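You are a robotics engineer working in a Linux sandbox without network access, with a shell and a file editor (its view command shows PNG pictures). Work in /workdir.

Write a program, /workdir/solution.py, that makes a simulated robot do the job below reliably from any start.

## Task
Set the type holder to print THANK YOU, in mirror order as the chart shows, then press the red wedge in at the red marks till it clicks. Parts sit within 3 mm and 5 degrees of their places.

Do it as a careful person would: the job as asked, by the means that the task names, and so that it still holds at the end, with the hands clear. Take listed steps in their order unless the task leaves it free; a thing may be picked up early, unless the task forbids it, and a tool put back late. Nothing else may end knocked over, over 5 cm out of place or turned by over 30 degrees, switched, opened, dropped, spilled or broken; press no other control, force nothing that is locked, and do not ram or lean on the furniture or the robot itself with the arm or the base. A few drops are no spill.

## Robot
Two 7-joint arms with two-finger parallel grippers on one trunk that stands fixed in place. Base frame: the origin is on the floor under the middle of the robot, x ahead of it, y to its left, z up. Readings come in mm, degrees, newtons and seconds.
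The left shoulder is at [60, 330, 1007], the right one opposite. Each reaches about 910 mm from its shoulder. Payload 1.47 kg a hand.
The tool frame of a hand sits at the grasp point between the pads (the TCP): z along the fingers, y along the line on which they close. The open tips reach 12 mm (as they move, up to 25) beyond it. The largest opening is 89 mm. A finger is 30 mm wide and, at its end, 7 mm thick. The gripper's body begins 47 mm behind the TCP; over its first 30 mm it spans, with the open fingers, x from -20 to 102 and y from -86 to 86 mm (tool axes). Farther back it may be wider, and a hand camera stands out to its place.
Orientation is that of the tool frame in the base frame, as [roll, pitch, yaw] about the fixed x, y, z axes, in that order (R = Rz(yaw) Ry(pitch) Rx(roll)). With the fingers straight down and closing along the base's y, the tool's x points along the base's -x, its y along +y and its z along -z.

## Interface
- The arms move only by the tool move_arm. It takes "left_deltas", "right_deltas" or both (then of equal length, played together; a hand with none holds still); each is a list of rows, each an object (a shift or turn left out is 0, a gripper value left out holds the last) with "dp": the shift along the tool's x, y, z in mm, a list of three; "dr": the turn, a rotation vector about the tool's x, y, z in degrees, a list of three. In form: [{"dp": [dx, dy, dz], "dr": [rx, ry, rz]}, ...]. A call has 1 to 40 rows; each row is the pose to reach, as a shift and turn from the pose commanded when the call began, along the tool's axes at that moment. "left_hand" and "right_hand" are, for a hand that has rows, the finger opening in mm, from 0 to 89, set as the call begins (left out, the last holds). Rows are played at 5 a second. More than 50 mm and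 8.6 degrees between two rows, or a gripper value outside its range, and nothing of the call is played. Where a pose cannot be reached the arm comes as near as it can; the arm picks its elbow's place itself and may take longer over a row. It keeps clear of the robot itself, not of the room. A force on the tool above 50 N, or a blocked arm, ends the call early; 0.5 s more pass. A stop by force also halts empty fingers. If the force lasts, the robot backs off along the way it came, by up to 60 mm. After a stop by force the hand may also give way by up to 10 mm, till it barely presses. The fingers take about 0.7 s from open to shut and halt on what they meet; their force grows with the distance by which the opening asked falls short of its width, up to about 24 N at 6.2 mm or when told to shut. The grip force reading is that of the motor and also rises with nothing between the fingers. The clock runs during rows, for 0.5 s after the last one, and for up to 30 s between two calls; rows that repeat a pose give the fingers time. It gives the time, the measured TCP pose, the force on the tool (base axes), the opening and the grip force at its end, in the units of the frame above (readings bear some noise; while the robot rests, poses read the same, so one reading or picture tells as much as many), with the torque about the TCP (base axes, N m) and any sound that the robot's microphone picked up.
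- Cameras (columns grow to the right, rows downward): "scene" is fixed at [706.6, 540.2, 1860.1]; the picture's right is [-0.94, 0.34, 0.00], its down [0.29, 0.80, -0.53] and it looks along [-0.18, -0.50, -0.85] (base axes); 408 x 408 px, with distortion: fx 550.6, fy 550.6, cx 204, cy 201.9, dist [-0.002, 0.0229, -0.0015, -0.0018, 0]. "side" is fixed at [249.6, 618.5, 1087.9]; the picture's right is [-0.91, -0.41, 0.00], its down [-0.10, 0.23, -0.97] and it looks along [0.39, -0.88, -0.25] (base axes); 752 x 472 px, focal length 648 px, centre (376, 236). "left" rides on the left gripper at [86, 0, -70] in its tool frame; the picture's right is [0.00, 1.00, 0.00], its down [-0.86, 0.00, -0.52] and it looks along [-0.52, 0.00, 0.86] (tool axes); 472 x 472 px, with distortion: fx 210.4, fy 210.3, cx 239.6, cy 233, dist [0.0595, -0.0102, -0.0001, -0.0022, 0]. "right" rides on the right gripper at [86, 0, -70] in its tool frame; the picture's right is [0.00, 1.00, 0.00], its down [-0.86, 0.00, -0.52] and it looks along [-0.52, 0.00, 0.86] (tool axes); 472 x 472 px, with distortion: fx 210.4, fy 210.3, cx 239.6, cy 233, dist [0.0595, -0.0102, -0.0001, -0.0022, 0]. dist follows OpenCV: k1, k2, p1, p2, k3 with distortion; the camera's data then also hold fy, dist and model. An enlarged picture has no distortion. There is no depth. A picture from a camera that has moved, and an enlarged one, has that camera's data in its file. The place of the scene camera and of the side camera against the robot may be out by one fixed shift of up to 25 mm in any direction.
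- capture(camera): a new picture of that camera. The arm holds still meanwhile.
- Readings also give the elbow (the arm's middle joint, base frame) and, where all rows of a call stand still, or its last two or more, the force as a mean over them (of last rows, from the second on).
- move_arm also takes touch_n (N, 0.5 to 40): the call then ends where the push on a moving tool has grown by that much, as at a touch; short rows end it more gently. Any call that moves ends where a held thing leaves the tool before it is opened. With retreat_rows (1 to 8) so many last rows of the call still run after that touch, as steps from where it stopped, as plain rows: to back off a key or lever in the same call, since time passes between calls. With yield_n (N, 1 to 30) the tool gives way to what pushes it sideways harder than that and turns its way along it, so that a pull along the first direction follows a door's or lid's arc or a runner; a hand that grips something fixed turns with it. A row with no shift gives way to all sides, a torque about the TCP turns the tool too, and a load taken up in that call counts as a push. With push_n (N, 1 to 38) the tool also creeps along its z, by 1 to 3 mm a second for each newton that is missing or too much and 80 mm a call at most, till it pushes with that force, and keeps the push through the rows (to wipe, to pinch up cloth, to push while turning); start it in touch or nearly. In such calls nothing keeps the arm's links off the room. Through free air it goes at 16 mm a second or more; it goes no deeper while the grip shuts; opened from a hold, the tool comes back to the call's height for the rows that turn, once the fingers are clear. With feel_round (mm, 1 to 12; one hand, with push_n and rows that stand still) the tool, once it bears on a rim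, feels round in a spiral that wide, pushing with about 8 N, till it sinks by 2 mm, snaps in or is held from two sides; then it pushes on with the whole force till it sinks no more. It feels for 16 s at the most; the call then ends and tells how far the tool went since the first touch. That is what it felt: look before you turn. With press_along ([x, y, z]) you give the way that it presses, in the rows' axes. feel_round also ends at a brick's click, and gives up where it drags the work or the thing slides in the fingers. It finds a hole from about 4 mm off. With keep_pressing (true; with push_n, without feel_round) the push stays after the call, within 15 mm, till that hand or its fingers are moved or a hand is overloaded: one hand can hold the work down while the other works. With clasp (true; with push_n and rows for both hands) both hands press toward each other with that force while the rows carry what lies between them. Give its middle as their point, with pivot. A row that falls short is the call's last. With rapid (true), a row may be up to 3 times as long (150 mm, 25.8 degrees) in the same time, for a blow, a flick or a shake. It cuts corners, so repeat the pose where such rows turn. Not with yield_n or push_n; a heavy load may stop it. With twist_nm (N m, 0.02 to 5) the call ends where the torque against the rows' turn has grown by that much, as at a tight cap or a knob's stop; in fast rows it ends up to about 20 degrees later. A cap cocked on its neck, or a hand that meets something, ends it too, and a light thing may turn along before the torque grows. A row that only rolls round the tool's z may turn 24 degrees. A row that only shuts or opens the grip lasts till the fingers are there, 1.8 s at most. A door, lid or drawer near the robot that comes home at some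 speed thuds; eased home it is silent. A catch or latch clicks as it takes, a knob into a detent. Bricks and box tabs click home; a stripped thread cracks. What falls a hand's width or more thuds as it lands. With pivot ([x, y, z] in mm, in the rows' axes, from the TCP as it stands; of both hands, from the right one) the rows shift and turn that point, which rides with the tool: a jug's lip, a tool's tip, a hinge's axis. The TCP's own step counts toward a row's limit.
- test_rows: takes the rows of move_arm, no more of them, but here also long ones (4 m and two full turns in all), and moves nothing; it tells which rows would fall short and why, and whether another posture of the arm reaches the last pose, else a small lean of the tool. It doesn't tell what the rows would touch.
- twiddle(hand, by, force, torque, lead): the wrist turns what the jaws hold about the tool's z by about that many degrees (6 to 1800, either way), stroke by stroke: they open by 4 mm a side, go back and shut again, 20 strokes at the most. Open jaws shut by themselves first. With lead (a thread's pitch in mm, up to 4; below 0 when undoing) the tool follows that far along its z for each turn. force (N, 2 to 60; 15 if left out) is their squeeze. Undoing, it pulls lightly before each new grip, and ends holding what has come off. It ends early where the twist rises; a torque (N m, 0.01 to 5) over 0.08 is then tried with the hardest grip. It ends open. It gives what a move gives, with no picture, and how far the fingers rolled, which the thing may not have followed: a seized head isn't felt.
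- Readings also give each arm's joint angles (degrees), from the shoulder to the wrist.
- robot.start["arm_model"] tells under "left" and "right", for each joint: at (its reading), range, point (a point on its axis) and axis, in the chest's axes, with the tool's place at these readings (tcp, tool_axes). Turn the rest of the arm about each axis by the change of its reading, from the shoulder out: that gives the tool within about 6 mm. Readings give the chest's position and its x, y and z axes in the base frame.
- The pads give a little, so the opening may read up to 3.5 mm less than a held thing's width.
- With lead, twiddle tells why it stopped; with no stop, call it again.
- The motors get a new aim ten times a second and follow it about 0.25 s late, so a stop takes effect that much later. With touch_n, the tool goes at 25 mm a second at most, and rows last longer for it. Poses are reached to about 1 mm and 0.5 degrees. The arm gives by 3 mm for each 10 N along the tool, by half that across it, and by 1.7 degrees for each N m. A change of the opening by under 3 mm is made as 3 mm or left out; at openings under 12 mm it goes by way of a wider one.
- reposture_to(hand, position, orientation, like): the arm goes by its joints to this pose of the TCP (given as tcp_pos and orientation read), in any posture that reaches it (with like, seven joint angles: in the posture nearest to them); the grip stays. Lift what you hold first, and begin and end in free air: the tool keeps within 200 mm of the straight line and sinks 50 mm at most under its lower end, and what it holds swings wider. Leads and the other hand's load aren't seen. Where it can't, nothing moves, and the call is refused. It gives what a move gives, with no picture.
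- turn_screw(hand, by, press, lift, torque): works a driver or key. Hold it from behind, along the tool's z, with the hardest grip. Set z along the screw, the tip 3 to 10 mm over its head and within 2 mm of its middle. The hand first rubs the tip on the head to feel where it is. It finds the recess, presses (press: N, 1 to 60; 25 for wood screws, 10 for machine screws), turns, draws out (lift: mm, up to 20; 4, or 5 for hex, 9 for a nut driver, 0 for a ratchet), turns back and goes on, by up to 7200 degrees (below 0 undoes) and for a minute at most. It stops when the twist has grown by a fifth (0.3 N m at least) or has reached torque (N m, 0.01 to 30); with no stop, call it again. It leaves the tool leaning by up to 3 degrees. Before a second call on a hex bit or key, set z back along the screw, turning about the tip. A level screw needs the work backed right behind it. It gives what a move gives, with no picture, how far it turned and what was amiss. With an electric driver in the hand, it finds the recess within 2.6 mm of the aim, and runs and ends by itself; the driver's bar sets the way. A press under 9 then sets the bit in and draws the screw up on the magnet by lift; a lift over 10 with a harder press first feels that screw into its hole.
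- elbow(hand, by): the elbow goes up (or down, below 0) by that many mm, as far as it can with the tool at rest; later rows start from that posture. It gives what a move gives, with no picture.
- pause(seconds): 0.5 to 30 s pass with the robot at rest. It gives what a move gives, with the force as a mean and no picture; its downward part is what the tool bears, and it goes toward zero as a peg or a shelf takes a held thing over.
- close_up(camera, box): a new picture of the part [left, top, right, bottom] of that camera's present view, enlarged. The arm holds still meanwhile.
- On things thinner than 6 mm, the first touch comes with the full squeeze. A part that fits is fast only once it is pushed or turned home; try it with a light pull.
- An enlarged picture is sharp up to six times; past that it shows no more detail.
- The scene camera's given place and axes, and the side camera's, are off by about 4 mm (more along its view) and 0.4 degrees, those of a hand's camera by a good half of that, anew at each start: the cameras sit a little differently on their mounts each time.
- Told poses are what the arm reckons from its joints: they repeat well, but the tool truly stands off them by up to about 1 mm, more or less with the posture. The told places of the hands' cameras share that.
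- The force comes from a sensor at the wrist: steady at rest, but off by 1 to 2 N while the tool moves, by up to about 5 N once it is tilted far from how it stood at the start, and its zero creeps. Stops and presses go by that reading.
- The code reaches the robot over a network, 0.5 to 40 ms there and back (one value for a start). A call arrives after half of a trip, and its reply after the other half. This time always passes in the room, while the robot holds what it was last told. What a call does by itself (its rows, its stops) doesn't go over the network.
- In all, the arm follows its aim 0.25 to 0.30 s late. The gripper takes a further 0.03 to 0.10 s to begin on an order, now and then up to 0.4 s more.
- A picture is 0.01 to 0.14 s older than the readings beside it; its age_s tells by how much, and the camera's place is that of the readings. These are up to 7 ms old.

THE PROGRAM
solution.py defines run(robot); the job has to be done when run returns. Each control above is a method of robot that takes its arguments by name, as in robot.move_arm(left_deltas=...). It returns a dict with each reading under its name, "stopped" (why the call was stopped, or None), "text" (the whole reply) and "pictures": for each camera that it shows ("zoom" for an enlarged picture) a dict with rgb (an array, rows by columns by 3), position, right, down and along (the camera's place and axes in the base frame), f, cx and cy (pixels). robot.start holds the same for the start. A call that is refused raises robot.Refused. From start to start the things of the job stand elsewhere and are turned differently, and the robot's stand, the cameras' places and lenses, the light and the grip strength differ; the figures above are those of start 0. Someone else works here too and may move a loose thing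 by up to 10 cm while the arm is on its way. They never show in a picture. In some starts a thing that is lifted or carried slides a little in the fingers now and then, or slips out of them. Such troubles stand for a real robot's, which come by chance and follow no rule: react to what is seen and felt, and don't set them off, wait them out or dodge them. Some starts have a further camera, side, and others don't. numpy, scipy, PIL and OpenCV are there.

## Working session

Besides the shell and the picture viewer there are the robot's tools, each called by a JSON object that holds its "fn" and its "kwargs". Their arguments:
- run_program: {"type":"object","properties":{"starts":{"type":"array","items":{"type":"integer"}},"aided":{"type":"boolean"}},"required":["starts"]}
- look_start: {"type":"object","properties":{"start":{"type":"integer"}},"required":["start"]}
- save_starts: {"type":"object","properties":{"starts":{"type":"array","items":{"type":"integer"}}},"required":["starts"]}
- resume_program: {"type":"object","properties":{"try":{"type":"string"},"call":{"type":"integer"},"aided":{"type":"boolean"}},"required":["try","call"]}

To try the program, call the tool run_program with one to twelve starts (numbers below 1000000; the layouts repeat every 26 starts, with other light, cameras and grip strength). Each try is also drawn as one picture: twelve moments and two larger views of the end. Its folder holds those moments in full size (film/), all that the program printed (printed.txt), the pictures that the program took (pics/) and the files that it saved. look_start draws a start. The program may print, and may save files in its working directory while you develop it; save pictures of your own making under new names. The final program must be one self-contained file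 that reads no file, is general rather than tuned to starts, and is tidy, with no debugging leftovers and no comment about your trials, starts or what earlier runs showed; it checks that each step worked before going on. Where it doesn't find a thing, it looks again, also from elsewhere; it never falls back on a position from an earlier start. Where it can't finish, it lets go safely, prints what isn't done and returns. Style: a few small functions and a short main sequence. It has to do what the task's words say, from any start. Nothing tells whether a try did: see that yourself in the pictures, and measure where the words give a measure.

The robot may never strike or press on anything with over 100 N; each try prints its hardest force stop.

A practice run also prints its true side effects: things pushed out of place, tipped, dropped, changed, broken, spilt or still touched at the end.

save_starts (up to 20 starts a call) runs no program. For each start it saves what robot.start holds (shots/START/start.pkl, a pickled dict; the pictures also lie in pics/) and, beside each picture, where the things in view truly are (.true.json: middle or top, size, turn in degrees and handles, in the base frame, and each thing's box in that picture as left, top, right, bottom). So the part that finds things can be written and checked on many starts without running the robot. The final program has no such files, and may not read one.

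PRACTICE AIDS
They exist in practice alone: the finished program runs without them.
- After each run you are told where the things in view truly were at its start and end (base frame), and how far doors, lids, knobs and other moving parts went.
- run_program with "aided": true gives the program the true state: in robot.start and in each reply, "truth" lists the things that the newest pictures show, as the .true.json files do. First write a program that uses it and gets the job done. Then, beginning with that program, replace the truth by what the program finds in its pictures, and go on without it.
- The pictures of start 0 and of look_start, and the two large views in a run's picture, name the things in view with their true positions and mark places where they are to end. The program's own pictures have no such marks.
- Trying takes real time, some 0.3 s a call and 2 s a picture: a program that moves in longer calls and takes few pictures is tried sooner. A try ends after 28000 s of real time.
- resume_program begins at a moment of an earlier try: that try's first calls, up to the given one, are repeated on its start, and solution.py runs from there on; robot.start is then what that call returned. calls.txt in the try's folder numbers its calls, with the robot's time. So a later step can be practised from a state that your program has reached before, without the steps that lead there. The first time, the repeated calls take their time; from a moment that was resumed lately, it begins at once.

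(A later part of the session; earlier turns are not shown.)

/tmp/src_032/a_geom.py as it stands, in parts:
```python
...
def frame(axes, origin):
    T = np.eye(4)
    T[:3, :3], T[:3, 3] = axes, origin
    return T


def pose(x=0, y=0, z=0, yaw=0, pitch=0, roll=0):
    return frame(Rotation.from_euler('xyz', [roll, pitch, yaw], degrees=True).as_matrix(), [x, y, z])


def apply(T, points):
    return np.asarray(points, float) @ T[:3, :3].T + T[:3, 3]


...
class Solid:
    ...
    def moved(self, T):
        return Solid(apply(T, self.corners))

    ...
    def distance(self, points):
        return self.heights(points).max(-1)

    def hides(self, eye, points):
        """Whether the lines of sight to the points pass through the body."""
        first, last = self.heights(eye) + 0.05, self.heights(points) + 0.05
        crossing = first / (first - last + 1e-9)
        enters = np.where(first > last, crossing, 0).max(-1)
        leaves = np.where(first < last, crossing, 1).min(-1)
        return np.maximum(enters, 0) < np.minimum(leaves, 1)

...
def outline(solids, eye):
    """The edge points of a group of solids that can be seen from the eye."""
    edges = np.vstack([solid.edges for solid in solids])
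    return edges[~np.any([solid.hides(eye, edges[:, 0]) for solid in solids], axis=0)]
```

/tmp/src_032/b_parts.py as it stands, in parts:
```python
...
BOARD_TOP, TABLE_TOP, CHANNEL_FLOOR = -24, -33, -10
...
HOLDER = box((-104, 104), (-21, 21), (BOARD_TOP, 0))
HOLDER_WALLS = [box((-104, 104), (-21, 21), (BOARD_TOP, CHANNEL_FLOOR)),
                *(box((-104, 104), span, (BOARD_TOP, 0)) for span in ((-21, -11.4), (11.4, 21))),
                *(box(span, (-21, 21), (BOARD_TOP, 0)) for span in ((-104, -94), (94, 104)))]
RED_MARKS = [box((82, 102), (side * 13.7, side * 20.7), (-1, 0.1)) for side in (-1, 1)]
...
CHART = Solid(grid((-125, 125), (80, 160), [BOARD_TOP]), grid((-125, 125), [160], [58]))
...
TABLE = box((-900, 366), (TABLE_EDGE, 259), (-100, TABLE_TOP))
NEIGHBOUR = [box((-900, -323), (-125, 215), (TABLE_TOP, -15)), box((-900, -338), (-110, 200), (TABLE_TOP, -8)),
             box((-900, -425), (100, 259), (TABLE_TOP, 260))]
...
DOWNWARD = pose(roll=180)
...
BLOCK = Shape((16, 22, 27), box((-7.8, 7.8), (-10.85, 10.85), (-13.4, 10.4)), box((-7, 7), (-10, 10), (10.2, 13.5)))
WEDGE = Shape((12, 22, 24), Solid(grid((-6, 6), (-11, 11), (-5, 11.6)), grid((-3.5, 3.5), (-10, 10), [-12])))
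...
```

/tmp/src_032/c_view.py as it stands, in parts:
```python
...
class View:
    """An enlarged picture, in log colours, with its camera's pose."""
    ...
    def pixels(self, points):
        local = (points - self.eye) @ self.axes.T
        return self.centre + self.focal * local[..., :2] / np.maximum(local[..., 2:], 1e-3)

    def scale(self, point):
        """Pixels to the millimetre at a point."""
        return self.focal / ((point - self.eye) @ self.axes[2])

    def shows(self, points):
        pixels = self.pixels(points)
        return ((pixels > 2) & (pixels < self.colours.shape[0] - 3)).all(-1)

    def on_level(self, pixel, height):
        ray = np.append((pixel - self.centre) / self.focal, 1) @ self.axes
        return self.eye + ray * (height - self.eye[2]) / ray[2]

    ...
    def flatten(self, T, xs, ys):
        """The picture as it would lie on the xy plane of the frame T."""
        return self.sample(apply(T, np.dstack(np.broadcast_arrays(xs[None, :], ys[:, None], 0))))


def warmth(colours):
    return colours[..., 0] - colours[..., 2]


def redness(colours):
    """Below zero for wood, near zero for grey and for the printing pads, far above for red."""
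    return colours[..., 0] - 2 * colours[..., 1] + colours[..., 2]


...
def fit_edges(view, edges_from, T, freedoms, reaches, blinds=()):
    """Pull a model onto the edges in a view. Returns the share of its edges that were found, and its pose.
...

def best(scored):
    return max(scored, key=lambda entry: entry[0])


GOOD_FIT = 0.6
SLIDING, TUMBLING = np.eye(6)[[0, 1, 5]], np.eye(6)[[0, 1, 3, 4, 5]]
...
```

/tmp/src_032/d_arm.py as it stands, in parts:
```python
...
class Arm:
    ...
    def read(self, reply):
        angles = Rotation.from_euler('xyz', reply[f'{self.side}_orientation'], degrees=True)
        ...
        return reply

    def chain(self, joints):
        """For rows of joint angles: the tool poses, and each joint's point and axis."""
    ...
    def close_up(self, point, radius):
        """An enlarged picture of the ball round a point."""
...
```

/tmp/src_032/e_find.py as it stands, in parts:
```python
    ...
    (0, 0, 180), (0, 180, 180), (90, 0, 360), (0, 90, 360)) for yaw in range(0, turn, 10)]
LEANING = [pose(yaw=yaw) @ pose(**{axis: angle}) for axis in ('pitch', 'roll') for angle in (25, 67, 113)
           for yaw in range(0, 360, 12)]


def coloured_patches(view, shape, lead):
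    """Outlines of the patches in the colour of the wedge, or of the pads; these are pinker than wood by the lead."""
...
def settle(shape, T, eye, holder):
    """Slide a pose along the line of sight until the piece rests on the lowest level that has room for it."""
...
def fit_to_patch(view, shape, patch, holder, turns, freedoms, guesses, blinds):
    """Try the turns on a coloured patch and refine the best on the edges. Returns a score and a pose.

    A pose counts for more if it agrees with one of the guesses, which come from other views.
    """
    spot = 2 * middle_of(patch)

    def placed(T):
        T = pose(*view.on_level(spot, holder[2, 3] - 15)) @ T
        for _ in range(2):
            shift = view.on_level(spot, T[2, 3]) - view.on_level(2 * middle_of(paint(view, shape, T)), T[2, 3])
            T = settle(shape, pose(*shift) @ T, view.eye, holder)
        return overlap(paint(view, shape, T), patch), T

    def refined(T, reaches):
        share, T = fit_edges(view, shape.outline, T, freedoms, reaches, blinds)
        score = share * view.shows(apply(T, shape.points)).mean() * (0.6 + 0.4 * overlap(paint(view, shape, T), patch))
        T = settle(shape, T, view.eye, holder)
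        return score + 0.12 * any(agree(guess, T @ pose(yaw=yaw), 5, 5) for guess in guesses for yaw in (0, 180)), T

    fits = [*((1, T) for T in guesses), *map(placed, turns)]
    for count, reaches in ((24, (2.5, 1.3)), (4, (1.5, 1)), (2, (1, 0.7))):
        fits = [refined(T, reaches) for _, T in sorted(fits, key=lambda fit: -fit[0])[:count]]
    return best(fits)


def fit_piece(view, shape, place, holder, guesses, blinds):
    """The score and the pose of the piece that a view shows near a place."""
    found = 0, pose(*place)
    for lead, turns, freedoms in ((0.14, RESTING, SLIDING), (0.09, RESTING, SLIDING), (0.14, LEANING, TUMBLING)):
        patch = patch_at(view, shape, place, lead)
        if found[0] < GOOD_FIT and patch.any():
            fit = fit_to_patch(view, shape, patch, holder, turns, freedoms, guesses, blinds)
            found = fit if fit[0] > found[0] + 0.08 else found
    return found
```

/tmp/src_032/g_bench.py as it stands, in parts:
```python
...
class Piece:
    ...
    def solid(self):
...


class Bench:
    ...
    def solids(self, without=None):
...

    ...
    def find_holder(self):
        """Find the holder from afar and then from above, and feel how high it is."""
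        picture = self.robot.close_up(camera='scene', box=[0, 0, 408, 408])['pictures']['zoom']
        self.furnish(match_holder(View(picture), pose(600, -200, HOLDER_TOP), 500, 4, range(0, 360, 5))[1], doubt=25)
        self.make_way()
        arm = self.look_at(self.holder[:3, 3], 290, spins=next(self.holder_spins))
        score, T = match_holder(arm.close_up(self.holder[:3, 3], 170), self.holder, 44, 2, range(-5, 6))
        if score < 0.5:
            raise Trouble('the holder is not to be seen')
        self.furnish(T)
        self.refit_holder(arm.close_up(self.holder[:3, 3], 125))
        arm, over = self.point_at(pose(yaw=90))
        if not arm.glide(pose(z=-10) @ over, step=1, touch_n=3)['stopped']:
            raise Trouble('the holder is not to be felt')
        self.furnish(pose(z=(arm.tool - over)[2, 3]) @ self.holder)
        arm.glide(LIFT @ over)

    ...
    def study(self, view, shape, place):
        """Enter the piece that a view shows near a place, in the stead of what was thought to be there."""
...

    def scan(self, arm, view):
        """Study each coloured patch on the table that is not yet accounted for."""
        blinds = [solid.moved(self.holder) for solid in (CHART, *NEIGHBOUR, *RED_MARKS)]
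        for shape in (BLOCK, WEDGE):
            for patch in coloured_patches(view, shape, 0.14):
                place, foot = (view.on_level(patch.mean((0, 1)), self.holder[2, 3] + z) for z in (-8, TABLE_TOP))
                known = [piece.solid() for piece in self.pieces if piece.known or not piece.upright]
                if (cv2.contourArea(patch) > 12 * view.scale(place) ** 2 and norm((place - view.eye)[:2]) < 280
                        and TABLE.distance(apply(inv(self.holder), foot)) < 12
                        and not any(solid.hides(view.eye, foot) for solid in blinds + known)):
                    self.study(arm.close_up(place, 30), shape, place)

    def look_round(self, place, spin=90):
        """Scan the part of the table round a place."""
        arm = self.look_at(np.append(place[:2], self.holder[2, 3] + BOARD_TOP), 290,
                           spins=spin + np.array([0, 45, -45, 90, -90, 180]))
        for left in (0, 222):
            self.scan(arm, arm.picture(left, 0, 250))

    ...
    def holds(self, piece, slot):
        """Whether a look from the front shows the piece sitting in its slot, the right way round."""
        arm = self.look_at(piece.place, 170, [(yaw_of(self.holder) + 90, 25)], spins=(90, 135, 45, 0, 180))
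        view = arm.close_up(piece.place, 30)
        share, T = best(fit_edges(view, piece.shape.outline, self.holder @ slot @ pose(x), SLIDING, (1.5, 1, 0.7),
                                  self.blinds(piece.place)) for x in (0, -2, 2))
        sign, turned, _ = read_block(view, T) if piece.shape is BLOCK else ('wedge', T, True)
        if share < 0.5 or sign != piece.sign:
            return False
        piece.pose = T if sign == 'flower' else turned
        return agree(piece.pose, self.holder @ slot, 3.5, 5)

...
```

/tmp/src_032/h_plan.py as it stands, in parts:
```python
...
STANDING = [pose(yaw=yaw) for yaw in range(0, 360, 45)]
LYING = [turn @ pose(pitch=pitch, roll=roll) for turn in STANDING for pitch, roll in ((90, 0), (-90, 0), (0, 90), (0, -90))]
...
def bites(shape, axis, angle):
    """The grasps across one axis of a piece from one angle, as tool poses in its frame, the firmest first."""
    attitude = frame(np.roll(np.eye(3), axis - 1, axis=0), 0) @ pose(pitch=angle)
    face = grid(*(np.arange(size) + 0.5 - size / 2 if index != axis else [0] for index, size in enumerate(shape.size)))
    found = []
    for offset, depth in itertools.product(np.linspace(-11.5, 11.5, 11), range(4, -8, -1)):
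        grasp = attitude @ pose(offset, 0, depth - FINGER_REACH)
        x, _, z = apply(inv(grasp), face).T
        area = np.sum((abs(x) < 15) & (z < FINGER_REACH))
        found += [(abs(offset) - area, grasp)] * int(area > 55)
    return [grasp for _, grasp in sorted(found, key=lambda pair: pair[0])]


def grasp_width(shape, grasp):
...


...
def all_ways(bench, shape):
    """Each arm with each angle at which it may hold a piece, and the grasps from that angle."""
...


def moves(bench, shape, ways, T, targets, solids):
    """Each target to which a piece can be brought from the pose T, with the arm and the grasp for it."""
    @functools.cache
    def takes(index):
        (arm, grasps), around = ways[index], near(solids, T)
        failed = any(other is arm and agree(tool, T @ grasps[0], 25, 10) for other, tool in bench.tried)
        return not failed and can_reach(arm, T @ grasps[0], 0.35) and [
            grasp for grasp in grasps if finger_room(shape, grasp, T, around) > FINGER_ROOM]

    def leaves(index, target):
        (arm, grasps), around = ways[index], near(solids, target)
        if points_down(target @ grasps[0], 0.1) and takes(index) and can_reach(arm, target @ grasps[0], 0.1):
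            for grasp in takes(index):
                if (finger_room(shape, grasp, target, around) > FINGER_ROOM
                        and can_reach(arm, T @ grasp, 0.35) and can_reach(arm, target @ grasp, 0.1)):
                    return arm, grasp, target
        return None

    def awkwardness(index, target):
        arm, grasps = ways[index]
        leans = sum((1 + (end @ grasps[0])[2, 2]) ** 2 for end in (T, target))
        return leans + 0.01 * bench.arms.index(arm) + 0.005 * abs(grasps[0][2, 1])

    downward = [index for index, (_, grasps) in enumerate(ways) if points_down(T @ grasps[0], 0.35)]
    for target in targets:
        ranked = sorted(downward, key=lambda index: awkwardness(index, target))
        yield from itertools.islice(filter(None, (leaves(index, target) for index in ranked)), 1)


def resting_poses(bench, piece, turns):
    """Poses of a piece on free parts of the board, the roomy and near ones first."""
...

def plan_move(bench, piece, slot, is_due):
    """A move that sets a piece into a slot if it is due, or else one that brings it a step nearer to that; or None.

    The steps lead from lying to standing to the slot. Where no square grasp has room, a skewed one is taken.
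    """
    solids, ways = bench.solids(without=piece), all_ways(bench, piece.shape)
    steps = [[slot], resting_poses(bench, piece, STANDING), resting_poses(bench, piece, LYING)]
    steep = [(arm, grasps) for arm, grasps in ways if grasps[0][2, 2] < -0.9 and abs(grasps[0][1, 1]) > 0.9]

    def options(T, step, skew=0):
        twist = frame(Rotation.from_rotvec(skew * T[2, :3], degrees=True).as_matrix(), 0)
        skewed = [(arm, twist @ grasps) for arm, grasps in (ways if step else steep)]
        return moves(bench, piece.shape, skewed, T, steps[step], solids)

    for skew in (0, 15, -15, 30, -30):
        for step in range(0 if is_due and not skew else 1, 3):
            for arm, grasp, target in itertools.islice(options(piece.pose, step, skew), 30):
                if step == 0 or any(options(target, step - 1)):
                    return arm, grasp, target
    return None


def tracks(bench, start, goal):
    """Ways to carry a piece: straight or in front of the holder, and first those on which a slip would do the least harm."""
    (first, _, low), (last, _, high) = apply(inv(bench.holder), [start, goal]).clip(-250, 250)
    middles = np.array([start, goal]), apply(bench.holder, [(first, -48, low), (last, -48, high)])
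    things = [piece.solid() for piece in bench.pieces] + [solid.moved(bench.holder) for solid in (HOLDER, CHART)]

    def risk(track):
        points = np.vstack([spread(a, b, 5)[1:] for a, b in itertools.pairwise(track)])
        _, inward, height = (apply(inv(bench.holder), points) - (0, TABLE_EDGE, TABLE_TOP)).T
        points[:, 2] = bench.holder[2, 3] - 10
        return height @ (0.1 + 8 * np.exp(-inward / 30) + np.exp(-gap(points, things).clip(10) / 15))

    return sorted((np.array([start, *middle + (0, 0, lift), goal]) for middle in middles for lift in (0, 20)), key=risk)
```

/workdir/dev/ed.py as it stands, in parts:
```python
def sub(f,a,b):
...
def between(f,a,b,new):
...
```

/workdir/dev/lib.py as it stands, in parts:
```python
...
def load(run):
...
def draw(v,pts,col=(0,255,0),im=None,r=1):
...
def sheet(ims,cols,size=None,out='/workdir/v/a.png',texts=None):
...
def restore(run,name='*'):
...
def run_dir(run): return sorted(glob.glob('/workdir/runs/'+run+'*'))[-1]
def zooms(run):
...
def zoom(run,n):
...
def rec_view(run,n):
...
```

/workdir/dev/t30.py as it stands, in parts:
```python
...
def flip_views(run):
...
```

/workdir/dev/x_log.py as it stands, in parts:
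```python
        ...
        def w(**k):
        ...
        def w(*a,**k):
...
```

View /workdir/v/a.png

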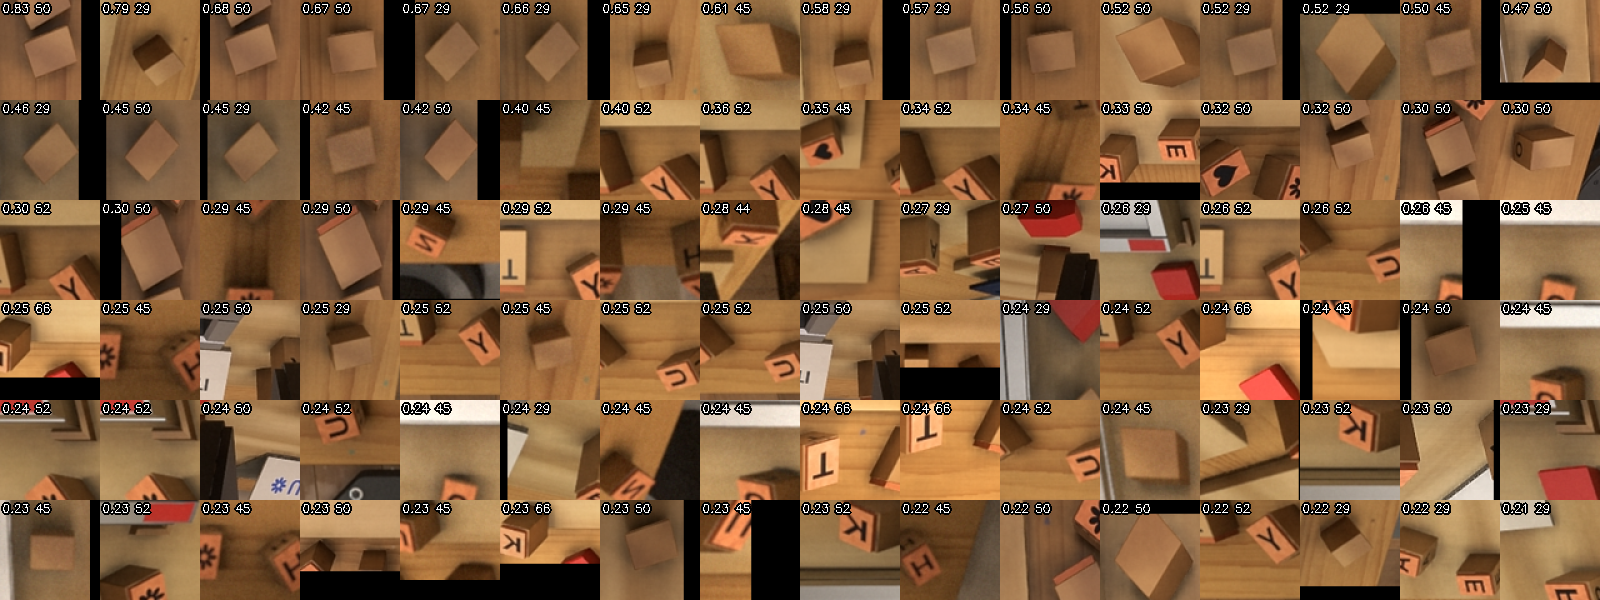

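```bash
cd /workdir; export OMP_NUM_THREADS=1; cat > dev/t33.py <<'E'
import sys; A=sys.argv[1:]; sys.argv=sys.argv[:1]+['x']
exec(open('/workdir/dev/t30.py').read())
import re
def holder_of(run):
    l=[l for l in open(run_dir(run)+'/log.txt') if l.startswith('holder')][-1]; x=list(map(float,re.findall(r'-?\d+\.?\d*',l)))
    return pose(*x[:3],yaw=x[3])
def pieces_of(run):
    rec=pickle.load(open(run_dir(run)+'/rec.pkl','rb')); L=[l.split() for l in open(run_dir(run)+'/log.txt') if '  fit ' in l]
    return [(r,float(l[3])) for r,l in zip([r for r in rec if r[1]=='piece'],L)]
def bare_ends(view, place, reach, holder):
    ticks, peaks = np.arange(-reach - 14, reach + 15.0), []
    for yaw in range(0, 180, 10):
        T = pose(*view.on_level(view.pixels(place), holder[2, 3]), yaw=yaw)
        colours = view.flatten(T, ticks, ticks)
        across, along = (abs(cv2.Sobel(colours, -1, *order)).mean(-1).clip(0, 0.6) for order in ((1, 0), (0, 1)))
        sides = [np.roll(cv2.blur(across, (1, 19)), shift, 1) for shift in (-8, 8)]
        sides += [np.roll(cv2.blur(along, (13, 1)), shift, 0) for shift in (-11, 11)]
        merit = (np.min(sides, 0) + np.mean(sides, 0) - cv2.blur(across + along, (9, 15)))[14:-14, 14:-14]
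        peaks += [(merit[row, column], T @ pose(column - reach, row - reach, -13.5, roll=180))
                  for row, column in np.argwhere((merit == cv2.dilate(merit, np.ones((15, 15)))) & (merit > 0.3))]
    peaks = [T for _, T in sorted(peaks, key=lambda peak: -peak[0]) if TABLE.distance(apply(inv(holder), T[:3, 3]) - (0, 0, 40)) < 0]
    return [fit_edges(view, lambda eye: outline(BLOCK.solids[:1], eye), settle(BLOCK, T, view.eye, holder), SLIDING, (2.5, 1.5, 1, 0.7))
            for T in peaks[:40]]
if A[0]=='close':
  for run in ('033_start29','033_start45','033_start50'):
    D,V=flip_views(run); H=D['holder']; o=[]
    for n,kind,v,T in V:
        if T is not None:
            t0=time.time(); F=bare_ends(v,T[:3,3],20,H); s,G=best(F+[(0,T)]); o.append('%.2f/%.0f/%d'%(s,norm((G-T)[:2,3]),len(F)))
    print(*o,time.time()-t0)
if A[0]=='wide':
  out=[]
  for run in A[1:]:
    H=holder_of(run); P=[(WEDGE if r[2] else BLOCK).hull.moved(r[3]) for r,s in pieces_of(run) if s>0.5 and r[3][2,2]>-0.9]; cnt=0
    blinds=[s.moved(H) for s in (CHART,*NEIGHBOUR,*RED_MARKS)]
    for n,f in zooms(run).items():
        p=json.load(open(f[:-4]+'.json'))
        if not 405<p['f']<432 or cnt>=(40 if run[:3]=='033' or run=='032_start45' else 14): continue
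        cnt+=1; p=zoom(run,n); v=View(p); v.rgb=p['rgb']; t0=time.time()
        for m,T in sorted(bare_ends(v,v.on_level(np.array([236,236.]),H[2,3]),170,H),key=lambda f:-f[0]):
            foot=v.on_level(v.pixels(T[:3,3]+(0,0,13)),H[2,3]+TABLE_TOP); place=T[:3,3]
            if m>0.4 and norm((place-v.eye)[:2])<280 and v.shows(place) and TABLE.distance(apply(inv(H),foot))<12 and not any(s.hides(v.eye,foot) for s in blinds+P):
                if not any(o[1]==run and o[2]==n and norm(o[3]-place)<10 for o in out):
                    c=v.pixels(place+(0,0,13)).astype(int); im=np.pad(v.rgb,((40,40),(40,40),(0,0)))[c[1]:c[1]+80,c[0]:c[0]+80]
                    if im.shape[:2]==(80,80): out.append((m,run,n,place,im))
    print(run,cnt,sum(o[1]==run for o in out),time.time()-t0)
  out.sort(key=lambda o:-o[0]); sheet([o[4] for o in out[:96]],16,100,texts=['%.2f %s'%(o[0],o[1][-2:]) for o in out[:96]])
if A[0]=='false':
  out=[]
  for run in A[1:]:
    H=holder_of(run)
    for r,s in pieces_of(run):
        if s<0.5 and not r[2]:
            v,_=rec_view(run,r[0]); F=bare_ends(v,v.on_level(np.array([236,236.]),H[2,3]-8),20,H)
            if F: m,T=best(F); out.append((m,run,r[0],draw(v,apply(T,BLOCK.outline(apply(inv(T),v.eye))[:,0]),r=2)))
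  out.sort(key=lambda o:-o[0]); print(len(out)); sheet([o[3] for o in out[:24]],8,200,texts=['%.2f %s %d'%(o[0],o[1][-2:],o[2]) for o in out[:24]])
E
python3 dev/t33.py close; python3 dev/t33.py wide 033_start29 033_start45 033_start50 032_start45 032_start44 032_start52 031_start48 031_start66 025_start60 025_start52
```

```text
0.62/2/16 0.79/2/18 0.88/2/24 0.76/2/35 0.77/2/37 0.68/0/15 0.74/0/11 0.83/0/22 0.71/1/8 0.72/0/31 0.56/1/15 0.74/1/15 0.82/1/34 0.81/1/26 0.80/1/34 0.62/5/14 0.77/4/18 0.80/4/35 0.68/4/29 0.79/4/24 0.11962366104125977
0.42/16/5 0.00/0/0 0.33/18/17 0.00/0/0 0.63/11/13 0.75/9/14 0.78/9/15 0.84/10/27 0.67/10/21 0.81/9/5 0.44/1/14 0.74/2/12 0.76/2/35 0.71/2/23 0.78/3/27 0.66/9/13 0.72/10/5 0.83/11/24 0.77/10/22 0.79/9/12 0.06691503524780273
0.72/1/17 0.74/2/17 0.87/2/31 0.75/1/27 0.77/2/35 0.68/1/15 0.77/0/17 0.90/0/33 0.70/0/24 0.79/0/14 0.61/1/40 0.76/1/15 0.84/0/19 0.82/0/23 0.81/0/31 0.51/0/15 0.89/1/10 0.87/1/36 0.81/0/27 0.72/0/31 0.14552688598632812
033_start29 21 22 0.4404609203338623
033_start45 19 13 0.49491071701049805
033_start50 22 23 0.3764679431915283
032_start45 40 42 0.48380541801452637
032_start44 14 8 0.5500445365905762
032_start52 14 11 0.5240387916564941
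031_start48 10 2 0.5490326881408691
031_start66 14 7 0.3363947868347168
025_start60 14 5 0.4390599727630615
025_start52 11 6 0.49619507789611816
```

View /workdir/v/a.png

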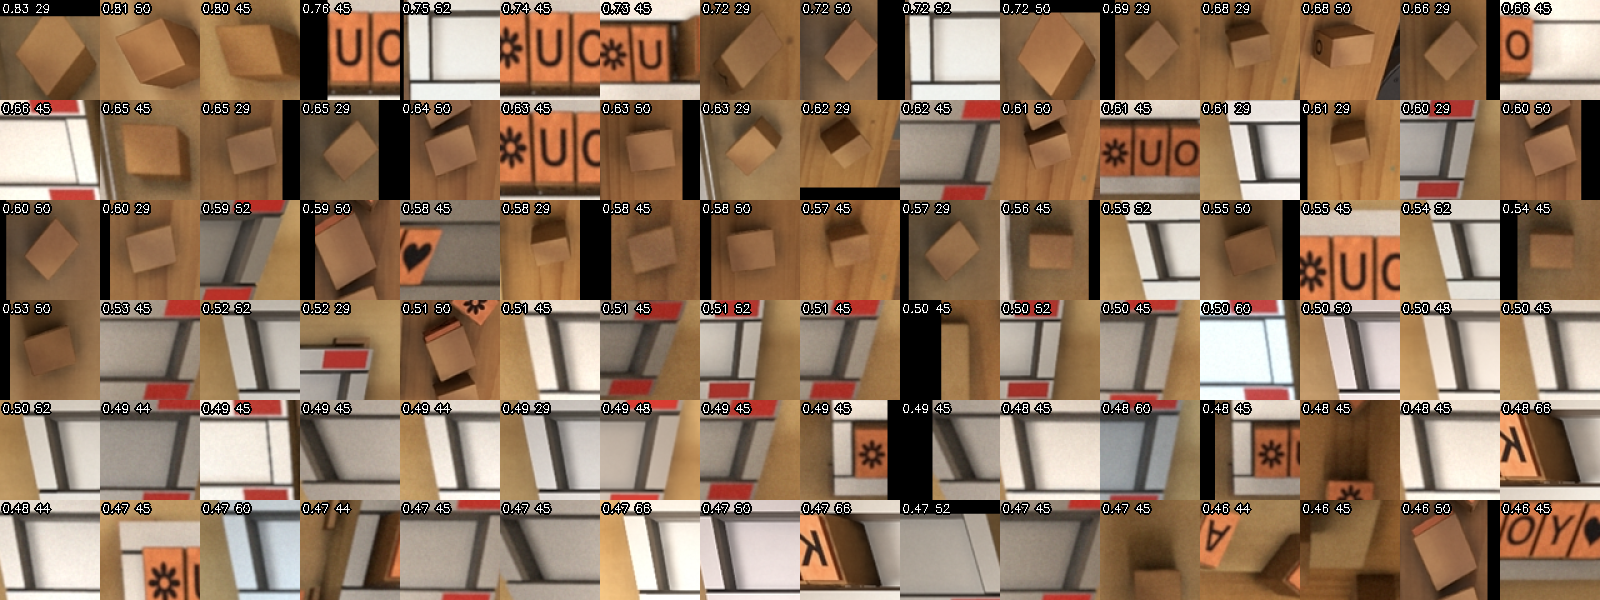

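```bash
cd /workdir; export OMP_NUM_THREADS=1; python3 - <<'E'
exec(open('/workdir/dev/ed.py').read())
sub('src/e_find.py','''LEANING = [pose(yaw=yaw) @ pose(**{axis: angle}) for axis in ('pitch', 'roll') for angle in (25, 67, 113)
           for yaw in range(0, 360, 12)]
''','''TILTS = [*(pose(**{axis: angle}) for axis in ('pitch', 'roll') for angle in (25, 67, 113)),
         *(pose(pitch=90) @ pose(yaw=angle) for angle in (30, 60, 120, 150))]
LEANING = [pose(yaw=yaw) @ tilt for tilt in TILTS for yaw in range(0, 360, 12)]
''')
sub('src/c_view.py','GOOD_FIT = 0.6','FAIR_FIT, GOOD_FIT = 0.5, 0.6')
sub('src/e_find.py','''def fit_piece(view''','''def face_down_blocks(view, place, reach, holder):
    """Scores and poses of the blocks round a place that hide their pads and show a plain oblong with a sharp rim."""
    ticks, peaks = np.arange(-reach - 14, reach + 15), []
    for yaw in range(0, 180, 10):
        T = pose(*view.on_level(view.pixels(place), holder[2, 3]), yaw=yaw)
        colours = view.flatten(T, ticks, ticks)
        across, along = (abs(cv2.Sobel(colours, -1, *order)).mean(-1).clip(0, 0.6) for order in ((1, 0), (0, 1)))
        sides = [*(np.roll(cv2.blur(across, (1, 19)), shift, 1) for shift in (-8, 8)),
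                 *(np.roll(cv2.blur(along, (13, 1)), shift, 0) for shift in (-11, 11))]
        merit = (np.min(sides, 0) + np.mean(sides, 0) - cv2.blur(across + along, (9, 15)))[14:-14, 14:-14]
        for row, column in np.argwhere((merit == cv2.dilate(merit, np.ones((15, 15)))) & (merit > 0.3)):
            guess = T @ pose(column - reach, row - reach, -13.5) @ DOWNWARD
            spot = apply(inv(holder), guess[:3, 3])
            if HOLDER.distance(spot) > 6 and TABLE.distance(spot + (0, 0, TABLE_TOP)) < 0:
                peaks.append((merit[row, column], guess))
    return [fit_edges(view, lambda eye: outline(BLOCK.solids[:1], eye), settle(BLOCK, guess, view.eye, holder),
                      SLIDING, (2.5, 1.5, 1, 0.7)) for _, guess in ranked(peaks)[:40]]


def sightings(view, holder):
    """The shape and the place of all that looks like a piece in a view."""
    for shape in (BLOCK, WEDGE):
        for patch in coloured_patches(view, shape, 0.14):
            place = view.on_level(patch.mean((0, 1)), holder[2, 3] - 8)
            if cv2.contourArea(patch) > 12 * view.scale(place) ** 2:
                yield shape, place
    middle = view.on_level(np.array(view.colours.shape[:2]) / 2, holder[2, 3])
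    yield from ((BLOCK, T[:3, 3]) for score, T in face_down_blocks(view, middle, 170, holder) if score > FAIR_FIT)


def fit_piece(view''')
sub('src/e_find.py','''            found = fit if fit[0] > found[0] + 0.08 else found
    return found
''','''            found = fit if fit[0] > found[0] + 0.08 else found
    if found[0] < FAIR_FIT and shape is BLOCK:
        return best([found, *face_down_blocks(view, place, 15, holder)])
    return found
''')
sub('src/e_find.py','sorted(fits, key=lambda fit: -fit[0])[:count]','ranked(fits)[:count]')
sub('src/c_view.py','''def best(scored):
    return max(scored, key=lambda entry: entry[0])
''','''def ranked(scored):
    return sorted(scored, key=lambda entry: -entry[0])


def best(scored):
    return ranked(scored)[0]
''')
between('src/g_bench.py','    def scan(','    def look_round','''    def scan(self, arm, view):
        """Study all that looks like a piece on the table and is not yet accounted for."""
        blinds = [solid.moved(self.holder) for solid in (CHART, *NEIGHBOUR, *RED_MARKS)]
        for shape, place in sightings(view, self.holder):
            foot = view.on_level(view.pixels(place), self.holder[2, 3] + TABLE_TOP)
            known = [piece.solid() for piece in self.pieces if piece.known or not piece.upright]
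            if (norm((place - view.eye)[:2]) < 280 and TABLE.distance(apply(inv(self.holder), foot)) < 12
                    and not any(solid.hides(view.eye, foot) for solid in blinds + known)):
                self.study(arm.close_up(place, 30), shape, place)

''')
sub('src/g_bench.py','''        if score < 0.5:
            return None''','''        if score < FAIR_FIT:
            return None''')
sub('src/g_bench.py','if share < 0.5 or sign','if share < FAIR_FIT or sign')
between('src/h_plan.py','def plan_move(','def tracks(','''def rough_move(bench, piece):
    """A move that takes a piece with level jaws, as squarely as there is room for, and puts it down as it is; or None."""
    attitude, solids = frame(bench.holder[:3, :3].T @ piece.pose[:3, :3], 0), bench.solids(without=piece)
    targets = resting_poses(bench, piece, [turn @ attitude for turn in STANDING])
    ways = [(arm, grasps) for arm, grasps in all_ways(bench, piece.shape) if abs(grasps[0][1, 1]) > 0.9]
    twists = [inv(attitude) @ pose(yaw=yaw) for yaw in range(0, 180, 12)]
    plans = (moves(bench, piece.shape, [(arm, twist @ grasps) for arm, grasps in ways], piece.pose, targets, solids)
             for twist in sorted(twists, key=lambda twist: grasp_width(piece.shape, twist)))
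    return next(itertools.chain.from_iterable(plans), None)


def plan_move(bench, piece, slot, is_due):
    """A move that sets a piece into a slot if it is due, or else one that brings it a step nearer to that; or None.

    The steps lead from lying to standing to the slot.
    """
    solids, ways = bench.solids(without=piece), all_ways(bench, piece.shape)
    steps = [[slot], resting_poses(bench, piece, STANDING), resting_poses(bench, piece, LYING)]
    steep = [(arm, grasps) for arm, grasps in ways if grasps[0][2, 2] < -0.9 and abs(grasps[0][1, 1]) > 0.9]

    def options(T, step):
        return moves(bench, piece.shape, ways if step else steep, T, steps[step], solids)

    for step in range(0 if is_due else 1, 3):
        for arm, grasp, target in itertools.islice(options(piece.pose, step), 30):
            if step == 0 or any(options(target, step - 1)):
                return arm, grasp, target
    return rough_move(bench, piece)


''')
sub('src/h_plan.py','''        found += [(abs(offset) - area, grasp)] * int(area > 55)
    return [grasp for _, grasp in sorted(found, key=lambda pair: pair[0])]''','''        found += [(area - abs(offset), grasp)] * int(area > 55)
    return [grasp for _, grasp in ranked(found)]''')
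sub('src/h_plan.py','''        ranked = sorted(downward, key=lambda index: awkwardness(index, target))
        yield from itertools.islice(filter(None, (leaves(index, target) for index in ranked)), 1)''','''        order = sorted(downward, key=lambda index: awkwardness(index, target))
        yield from itertools.islice(filter(None, (leaves(index, target) for index in order)), 1)''')
E
cat dev/t28.py; cat > dev/t34.py <<'E'
exec(open('/workdir/dev/lib.py').read())
for name in ('991_noplan','996_noplan','895_noplan'):
    b,a=restore('032_start44',name); p=min(b.pieces,key=lambda p:norm(p.pose-a[0])); t0=time.time()
    r=plan_move(b,p,a[1],False); H=inv(b.holder)
    print(name,time.time()-t0, r and (r[0].side,(H@p.pose@r[1])[:3].round(2),(H@r[2])[:3,3],grasp_width(BLOCK,r[1])))
for n in (861,879,893,921,943,951,965):
    v,r=rec_view('032_start44',n); t0=time.time(); s,T=fit_piece(v,BLOCK,r[3][:3,3],b.holder,[],[w.moved(b.holder) for w in HOLDER_WALLS[1:]]); A=H@T
    print(n,round(s,2),A[:3,3],'z',A[:3,2],'x',A[:3,0],round(time.time()-t0,1))
E
python3 dev/t34.py
```

```text
exec(open('/workdir/dev/fake.py').read())
def scene(seed,mode):
    rng=np.random.default_rng(seed); s=seed%26
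    b=fake(s,rng); teleport(b); order=[*zip(LINE,SLOTS),('wedge',WEDGE_SLOT)]; k=rng.integers(12)
    for i,(sign,slot) in enumerate(order[:k+1]):
        P=[p for p in b.pieces if p.sign==sign and p not in b.line]
        if not P:
            P=[Piece(WEDGE if sign=='wedge' else BLOCK,b.holder@pose(0,-50))]; P[0].sign=sign; P[0].known=True; b.pieces+=P
        p=P[0]
        if i<k: p.pose=b.holder@slot; b.line.append(p)
    home=apply(inv(b.holder),p.place); old=inv(b.holder)@p.pose
    for _ in range(1000):
        if mode=='drop':
            u=rng.uniform(); c=(1-u)*home[:2]+u*slot[:2,3]+rng.normal(0,25,2)
            R=pose(yaw=rng.uniform(0,360))@[pose(),pose(pitch=90),pose(pitch=90),pose(roll=90),pose(roll=180)][rng.integers(5)]
        else:
            a=rng.uniform(0,6.283); c=home[:2]+rng.uniform(30,100)*np.array([np.cos(a),np.sin(a)])
            R=pose(yaw=rng.uniform(0,360))@frame(old[:3,:3],0)
        if not(-310<c[0]<350 and -135<c[1]<240): continue
        d=BOARD.distance(np.array([*c,-28])); 
        if abs(c[0])<280 and -75<c[1]<165: lv=BOARD_TOP
        else: lv=TABLE_TOP
        T=b.holder@pose(*c,lv-apply(R,p.shape.hull.corners)[:,2].min()+0.01)@R
        pts=apply(T,p.shape.points); pts=pts[pts[:,2]>b.holder[2,3]+lv+3]
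        if gap(pts,b.solids(without=p)).min()>(0.5 if mode=='drop' else 2.5): break
    p.pose=T
    return b,p,b.holder@slot,s
def one(seed):
    b,p,slot,s=scene(seed,MODE); H=inv(b.holder); A=H@p.pose; t0=time.time()
    txt=f'{seed} L{s} {p.sign} {A[:2,3].round()} y{yaw_of(A):.0f} up{A[2,:3].round().astype(int)}'
    b.confirm=lambda *a:None
    try: b.inspect(p)
    except Trouble as e: txt+=' NOLOOK'
    for k in range(6):
        plan=plan_move(b,p,slot,True)
        if not plan: txt+=f' NOPLAN{k} near %.0f'%gap(p.place+(0,0,0),[q.solid() for q in b.pieces if q is not p]); break
        a,g,T=plan
        try:
            b.make_way(a); a.opening=grasp_width(p.shape,g)+9; a.travel(HOVER@p.pose@g); b.pieces.remove(p); a.opening-=9
            if not put(a,LIFT@p.pose@g): txt+=' NOLIFT'
            a.travel(LIFT@T@g,apply(inv(g),p.shape.points),tracks(b,(LIFT@p.pose)[:3,3],(LIFT@T)[:3,3]))
        except Trouble as e: txt+=' NOWAY '+str(e)[:20]; break
        put(a,HOVER@T@g); p.pose=T; b.pieces.append(p)
        if T is slot: break
    else: txt+=' NOEND'
    return txt+f' n{k+1} t{time.time()-t0:.0f}'
if __name__=='__main__':
    MODE=sys.argv[1]
    for r in Pool(2).imap(one,range(int(sys.argv[2]),int(sys.argv[3]))): print(r,flush=True)
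991_noplan 5.298372983932495 ('right', array([[-1.  ,  0.  ,  0.  , 58.68],
       [ 0.  ,  1.  , -0.  , -1.58],
       [-0.  , -0.  , -1.  , 27.3 ]]), array([160. , -50. , -12.7]), 27)
996_noplan 5.101630210876465 ('right', array([[-1.  ,  0.  ,  0.  , 59.48],
       [ 0.  ,  1.  , -0.  , -1.75],
       [-0.  , -0.  , -1.  , 27.3 ]]), array([160. , -50. , -12.7]), 27)
895_noplan 12.461405277252197 ('right', array([[-1.  ,  0.  ,  0.  , 62.24],
       [-0.  ,  1.  , -0.  , -0.26],
       [-0.  , -0.  , -1.  , 27.12]]), array([160.  , -50.  , -12.88]), 28)
861 0.89 [62.3   0.11  2.22] z [ 0.99 -0.1  -0.  ] x [ 0.05  0.5  -0.87] 0.8
879 0.85 [62.64  0.28  2.19] z [ 1.  -0.1  0. ] x [ 0.05  0.5  -0.87] 0.9
893 0.85 [62.52 -0.11  2.21] z [ 1.  -0.1  0. ] x [ 0.05  0.5  -0.87] 0.9
921 0.8 [62.37  0.39  2.43] z [ 0.99 -0.11  0.02] x [ 0.07  0.5  -0.86] 0.9
943 0.86 [62.45  0.19  2.19] z [ 0.99 -0.1   0.  ] x [ 0.05  0.5  -0.87] 0.9
951 0.72 [62.53  0.53  2.22] z [ 0.99 -0.1  -0.  ] x [ 0.05  0.5  -0.87] 0.8
965 0.84 [59.63 -0.65  2.09] z [ 1.   -0.08  0.01] x [ 0.04  0.47 -0.88] 0.9
```

```bash
cd /workdir; export OMP_NUM_THREADS=1; cat > dev/t35.py <<'E'
exec(open('/workdir/dev/lib.py').read())
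import re
from multiprocessing import Pool
def holder_of(run):
    l=[l for l in open(run_dir(run)+'/log.txt') if l.startswith('holder')][-1]; x=list(map(float,re.findall(r'-?\d+\.?\d*',l)))
    return pose(*x[:3],yaw=x[3])
def pieces_of(run):
    rec=pickle.load(open(run_dir(run)+'/rec.pkl','rb')); L=[l.split() for l in open(run_dir(run)+'/log.txt') if '  fit ' in l]
    return [(r,float(l[3])) for r,l in zip([r for r in rec if r[1]=='piece'],L)]
def one(run):
    out=[]; H=holder_of(run); Z=zooms(run)
    for r,s in pieces_of(run):
        if s<0.5 and not r[2]:
            f=Z[r[0]]; p=json.load(open(f[:-4]+'.json')); p['rgb']=cv2.imread(f)[...,::-1].copy(); v=View(p); v.rgb=p['rgb']; v.axes,v.eye,v.focal,v.centre=r[-4:]
            F=face_down_blocks(v,v.on_level(np.array([236,236.]),H[2,3]-8),15,H)
            if F: m,T=best(F); out.append((m,run,r[0],cv2.resize(draw(v,apply(T,BLOCK.outline(apply(inv(T),v.eye))[:,0]),r=2),(200,200))))
    return out
runs=[d.split('/')[-1] for p in ('024','025','031','032') for d in glob.glob(f'/workdir/runs/{p}*')]
out=sum(Pool(2).map(one,runs),[])
out.sort(key=lambda o:-o[0]); print(len(out)); sheet([o[3] for o in out[:24]],8,200,texts=['%.2f %s %d'%(o[0],o[1],o[2]) for o in out[:24]])
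E
time python3 dev/t35.py
```

```text
300
real	0m12.984s
user	0m21.010s
sys	0m0.415s
```

View /workdir/v/a.png

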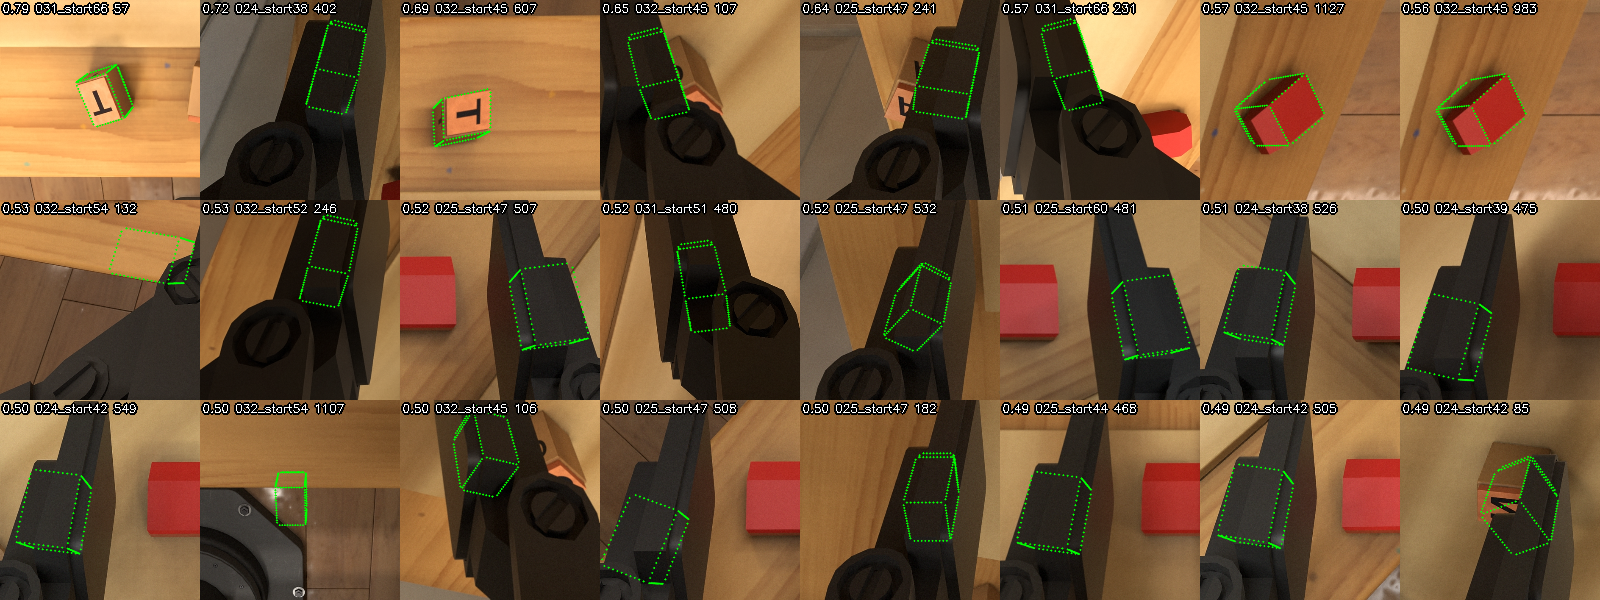

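```bash
cd /workdir; export OMP_NUM_THREADS=1; cat > dev/t36.py <<'E'
import sys; sys.argv=sys.argv[:1]+['x']
exec(open('/workdir/dev/t30.py').read())
def stats(v,T):
    c=v.flatten(T@pose(z=-13.4),np.arange(-6,6.1,0.5),np.arange(-9,9.1,0.5)); return [warmth(c).mean(),redness(c).mean(),c.mean(-1).std(),warmth(c).std()]
S=[]
for run in ('033_start29','033_start45','033_start50'):
    D,V=flip_views(run); H=D['holder']
    for n,kind,v,T in V:
        if T is not None:
            s,G=best(face_down_blocks(v,T[:3,3],15,H)+[(0,T)])
            if s>0.5: S.append(stats(v,G))
S=np.array(S); print(len(S)); print(np.percentile(S,[0,10,50,90,100],axis=0))
exec(open('/workdir/dev/t35.py').read().split('def one')[0].split('\n',1)[1])
for run in [d.split('/')[-1] for p in ('024','025','031','032') for d in glob.glob(f'/workdir/runs/{p}*')]:
    H=holder_of(run); Z=zooms(run)
    for r,s in pieces_of(run):
        if s<0.5 and not r[2]:
            f=Z[r[0]]; p=json.load(open(f[:-4]+'.json')); p['rgb']=cv2.imread(f)[...,::-1].copy(); v=View(p); v.axes,v.eye,v.focal,v.centre=r[-4:]
            F=[(m,np.array(stats(v,T))) for m,T in face_down_blocks(v,v.on_level(np.array([236,236.]),H[2,3]-8),15,H) if m>0.38]
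            F=[f for f in F if f[1][0]>0.35]
            if F: print(run,r[0],'%.2f'%best(F)[0],best(F)[1])
E
python3 dev/t36.py | head -50
```

```text
54
[[ 0.61 -0.21  0.03  0.01]
 [ 0.71 -0.17  0.05  0.01]
 [ 0.82 -0.12  0.07  0.02]
 [ 0.89 -0.06  0.08  0.03]
 [ 1.01  0.01  0.1   0.04]]
024_start42 85 0.49 [ 0.4  -0.04  0.22  0.15]
024_start42 548 0.39 [ 0.47 -0.06  0.25  0.18]
024_start41 415 0.43 [ 0.6  -0.09  0.05  0.04]
024_start41 544 0.40 [ 0.65 -0.02  0.06  0.03]
024_start41 547 0.40 [ 0.65 -0.02  0.06  0.03]
024_start39 313 0.41 [ 0.6  -0.01  0.24  0.12]
024_start39 314 0.40 [ 0.9  -0.19  0.2   0.03]
024_start39 495 0.42 [0.63 0.   0.03 0.02]
024_start40 46 0.39 [ 0.55 -0.03  0.36  0.06]
024_start40 128 0.39 [ 0.54 -0.07  0.23  0.05]
024_start40 431 0.45 [0.52 0.01 0.29 0.18]
024_start40 438 0.41 [ 0.64 -0.01  0.2   0.11]
024_start38 254 0.48 [ 0.46 -0.15  0.14  0.13]
024_start38 402 0.72 [ 0.37 -0.05  0.07  0.06]
024_start38 525 0.39 [1.06 0.91 0.14 0.22]
024_start36 177 0.44 [ 0.61 -0.08  0.06  0.04]
025_start52 317 0.39 [ 0.66 -0.02  0.04  0.02]
025_start52 318 0.39 [ 0.66 -0.02  0.04  0.02]
025_start51 67 0.49 [ 0.68 -0.03  0.26  0.13]
025_start54 539 0.41 [0.96 0.41 0.11 0.28]
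025_start50 352 0.39 [0.65 0.03 0.03 0.02]
025_start60 109 0.46 [ 0.69 -0.11  0.02  0.02]
025_start47 134 0.41 [ 0.78 -0.12  0.11  0.11]
025_start47 182 0.50 [ 0.39 -0.01  0.08  0.08]
025_start47 241 0.64 [ 0.64 -0.11  0.09  0.09]
025_start47 378 0.39 [ 0.55 -0.03  0.09  0.08]
025_start47 532 0.52 [ 0.39 -0.02  0.08  0.16]
025_start45 45 0.43 [ 0.66 -0.01  0.05  0.03]
025_start45 280 0.39 [ 0.76 -0.02  0.04  0.02]
031_start54 54 0.38 [ 0.53 -0.01  0.07  0.04]
031_start51 480 0.52 [ 0.71 -0.03  0.37  0.11]
031_start51 549 0.42 [1.37 1.04 0.1  0.19]
031_start66 57 0.79 [ 0.64 -0.05  0.41  0.1 ]
031_start66 231 0.57 [ 0.56 -0.08  0.26  0.08]
032_start45 107 0.65 [ 0.53 -0.08  0.14  0.17]
032_start45 607 0.69 [0.9  0.05 0.42 0.21]
032_start45 614 0.40 [ 0.69 -0.02  0.05  0.02]
032_start45 855 0.41 [ 0.64 -0.01  0.05  0.04]
032_start45 983 0.56 [1.62 1.13 0.03 0.04]
032_start45 1127 0.57 [1.62 1.13 0.03 0.04]
032_start52 246 0.53 [ 0.43 -0.05  0.12  0.12]
032_start52 988 0.38 [ 0.61 -0.02  0.07  0.05]
032_start54 54 0.39 [ 0.53 -0.01  0.07  0.04]
032_start54 132 0.53 [ 0.84 -0.19  0.11  0.05]
```

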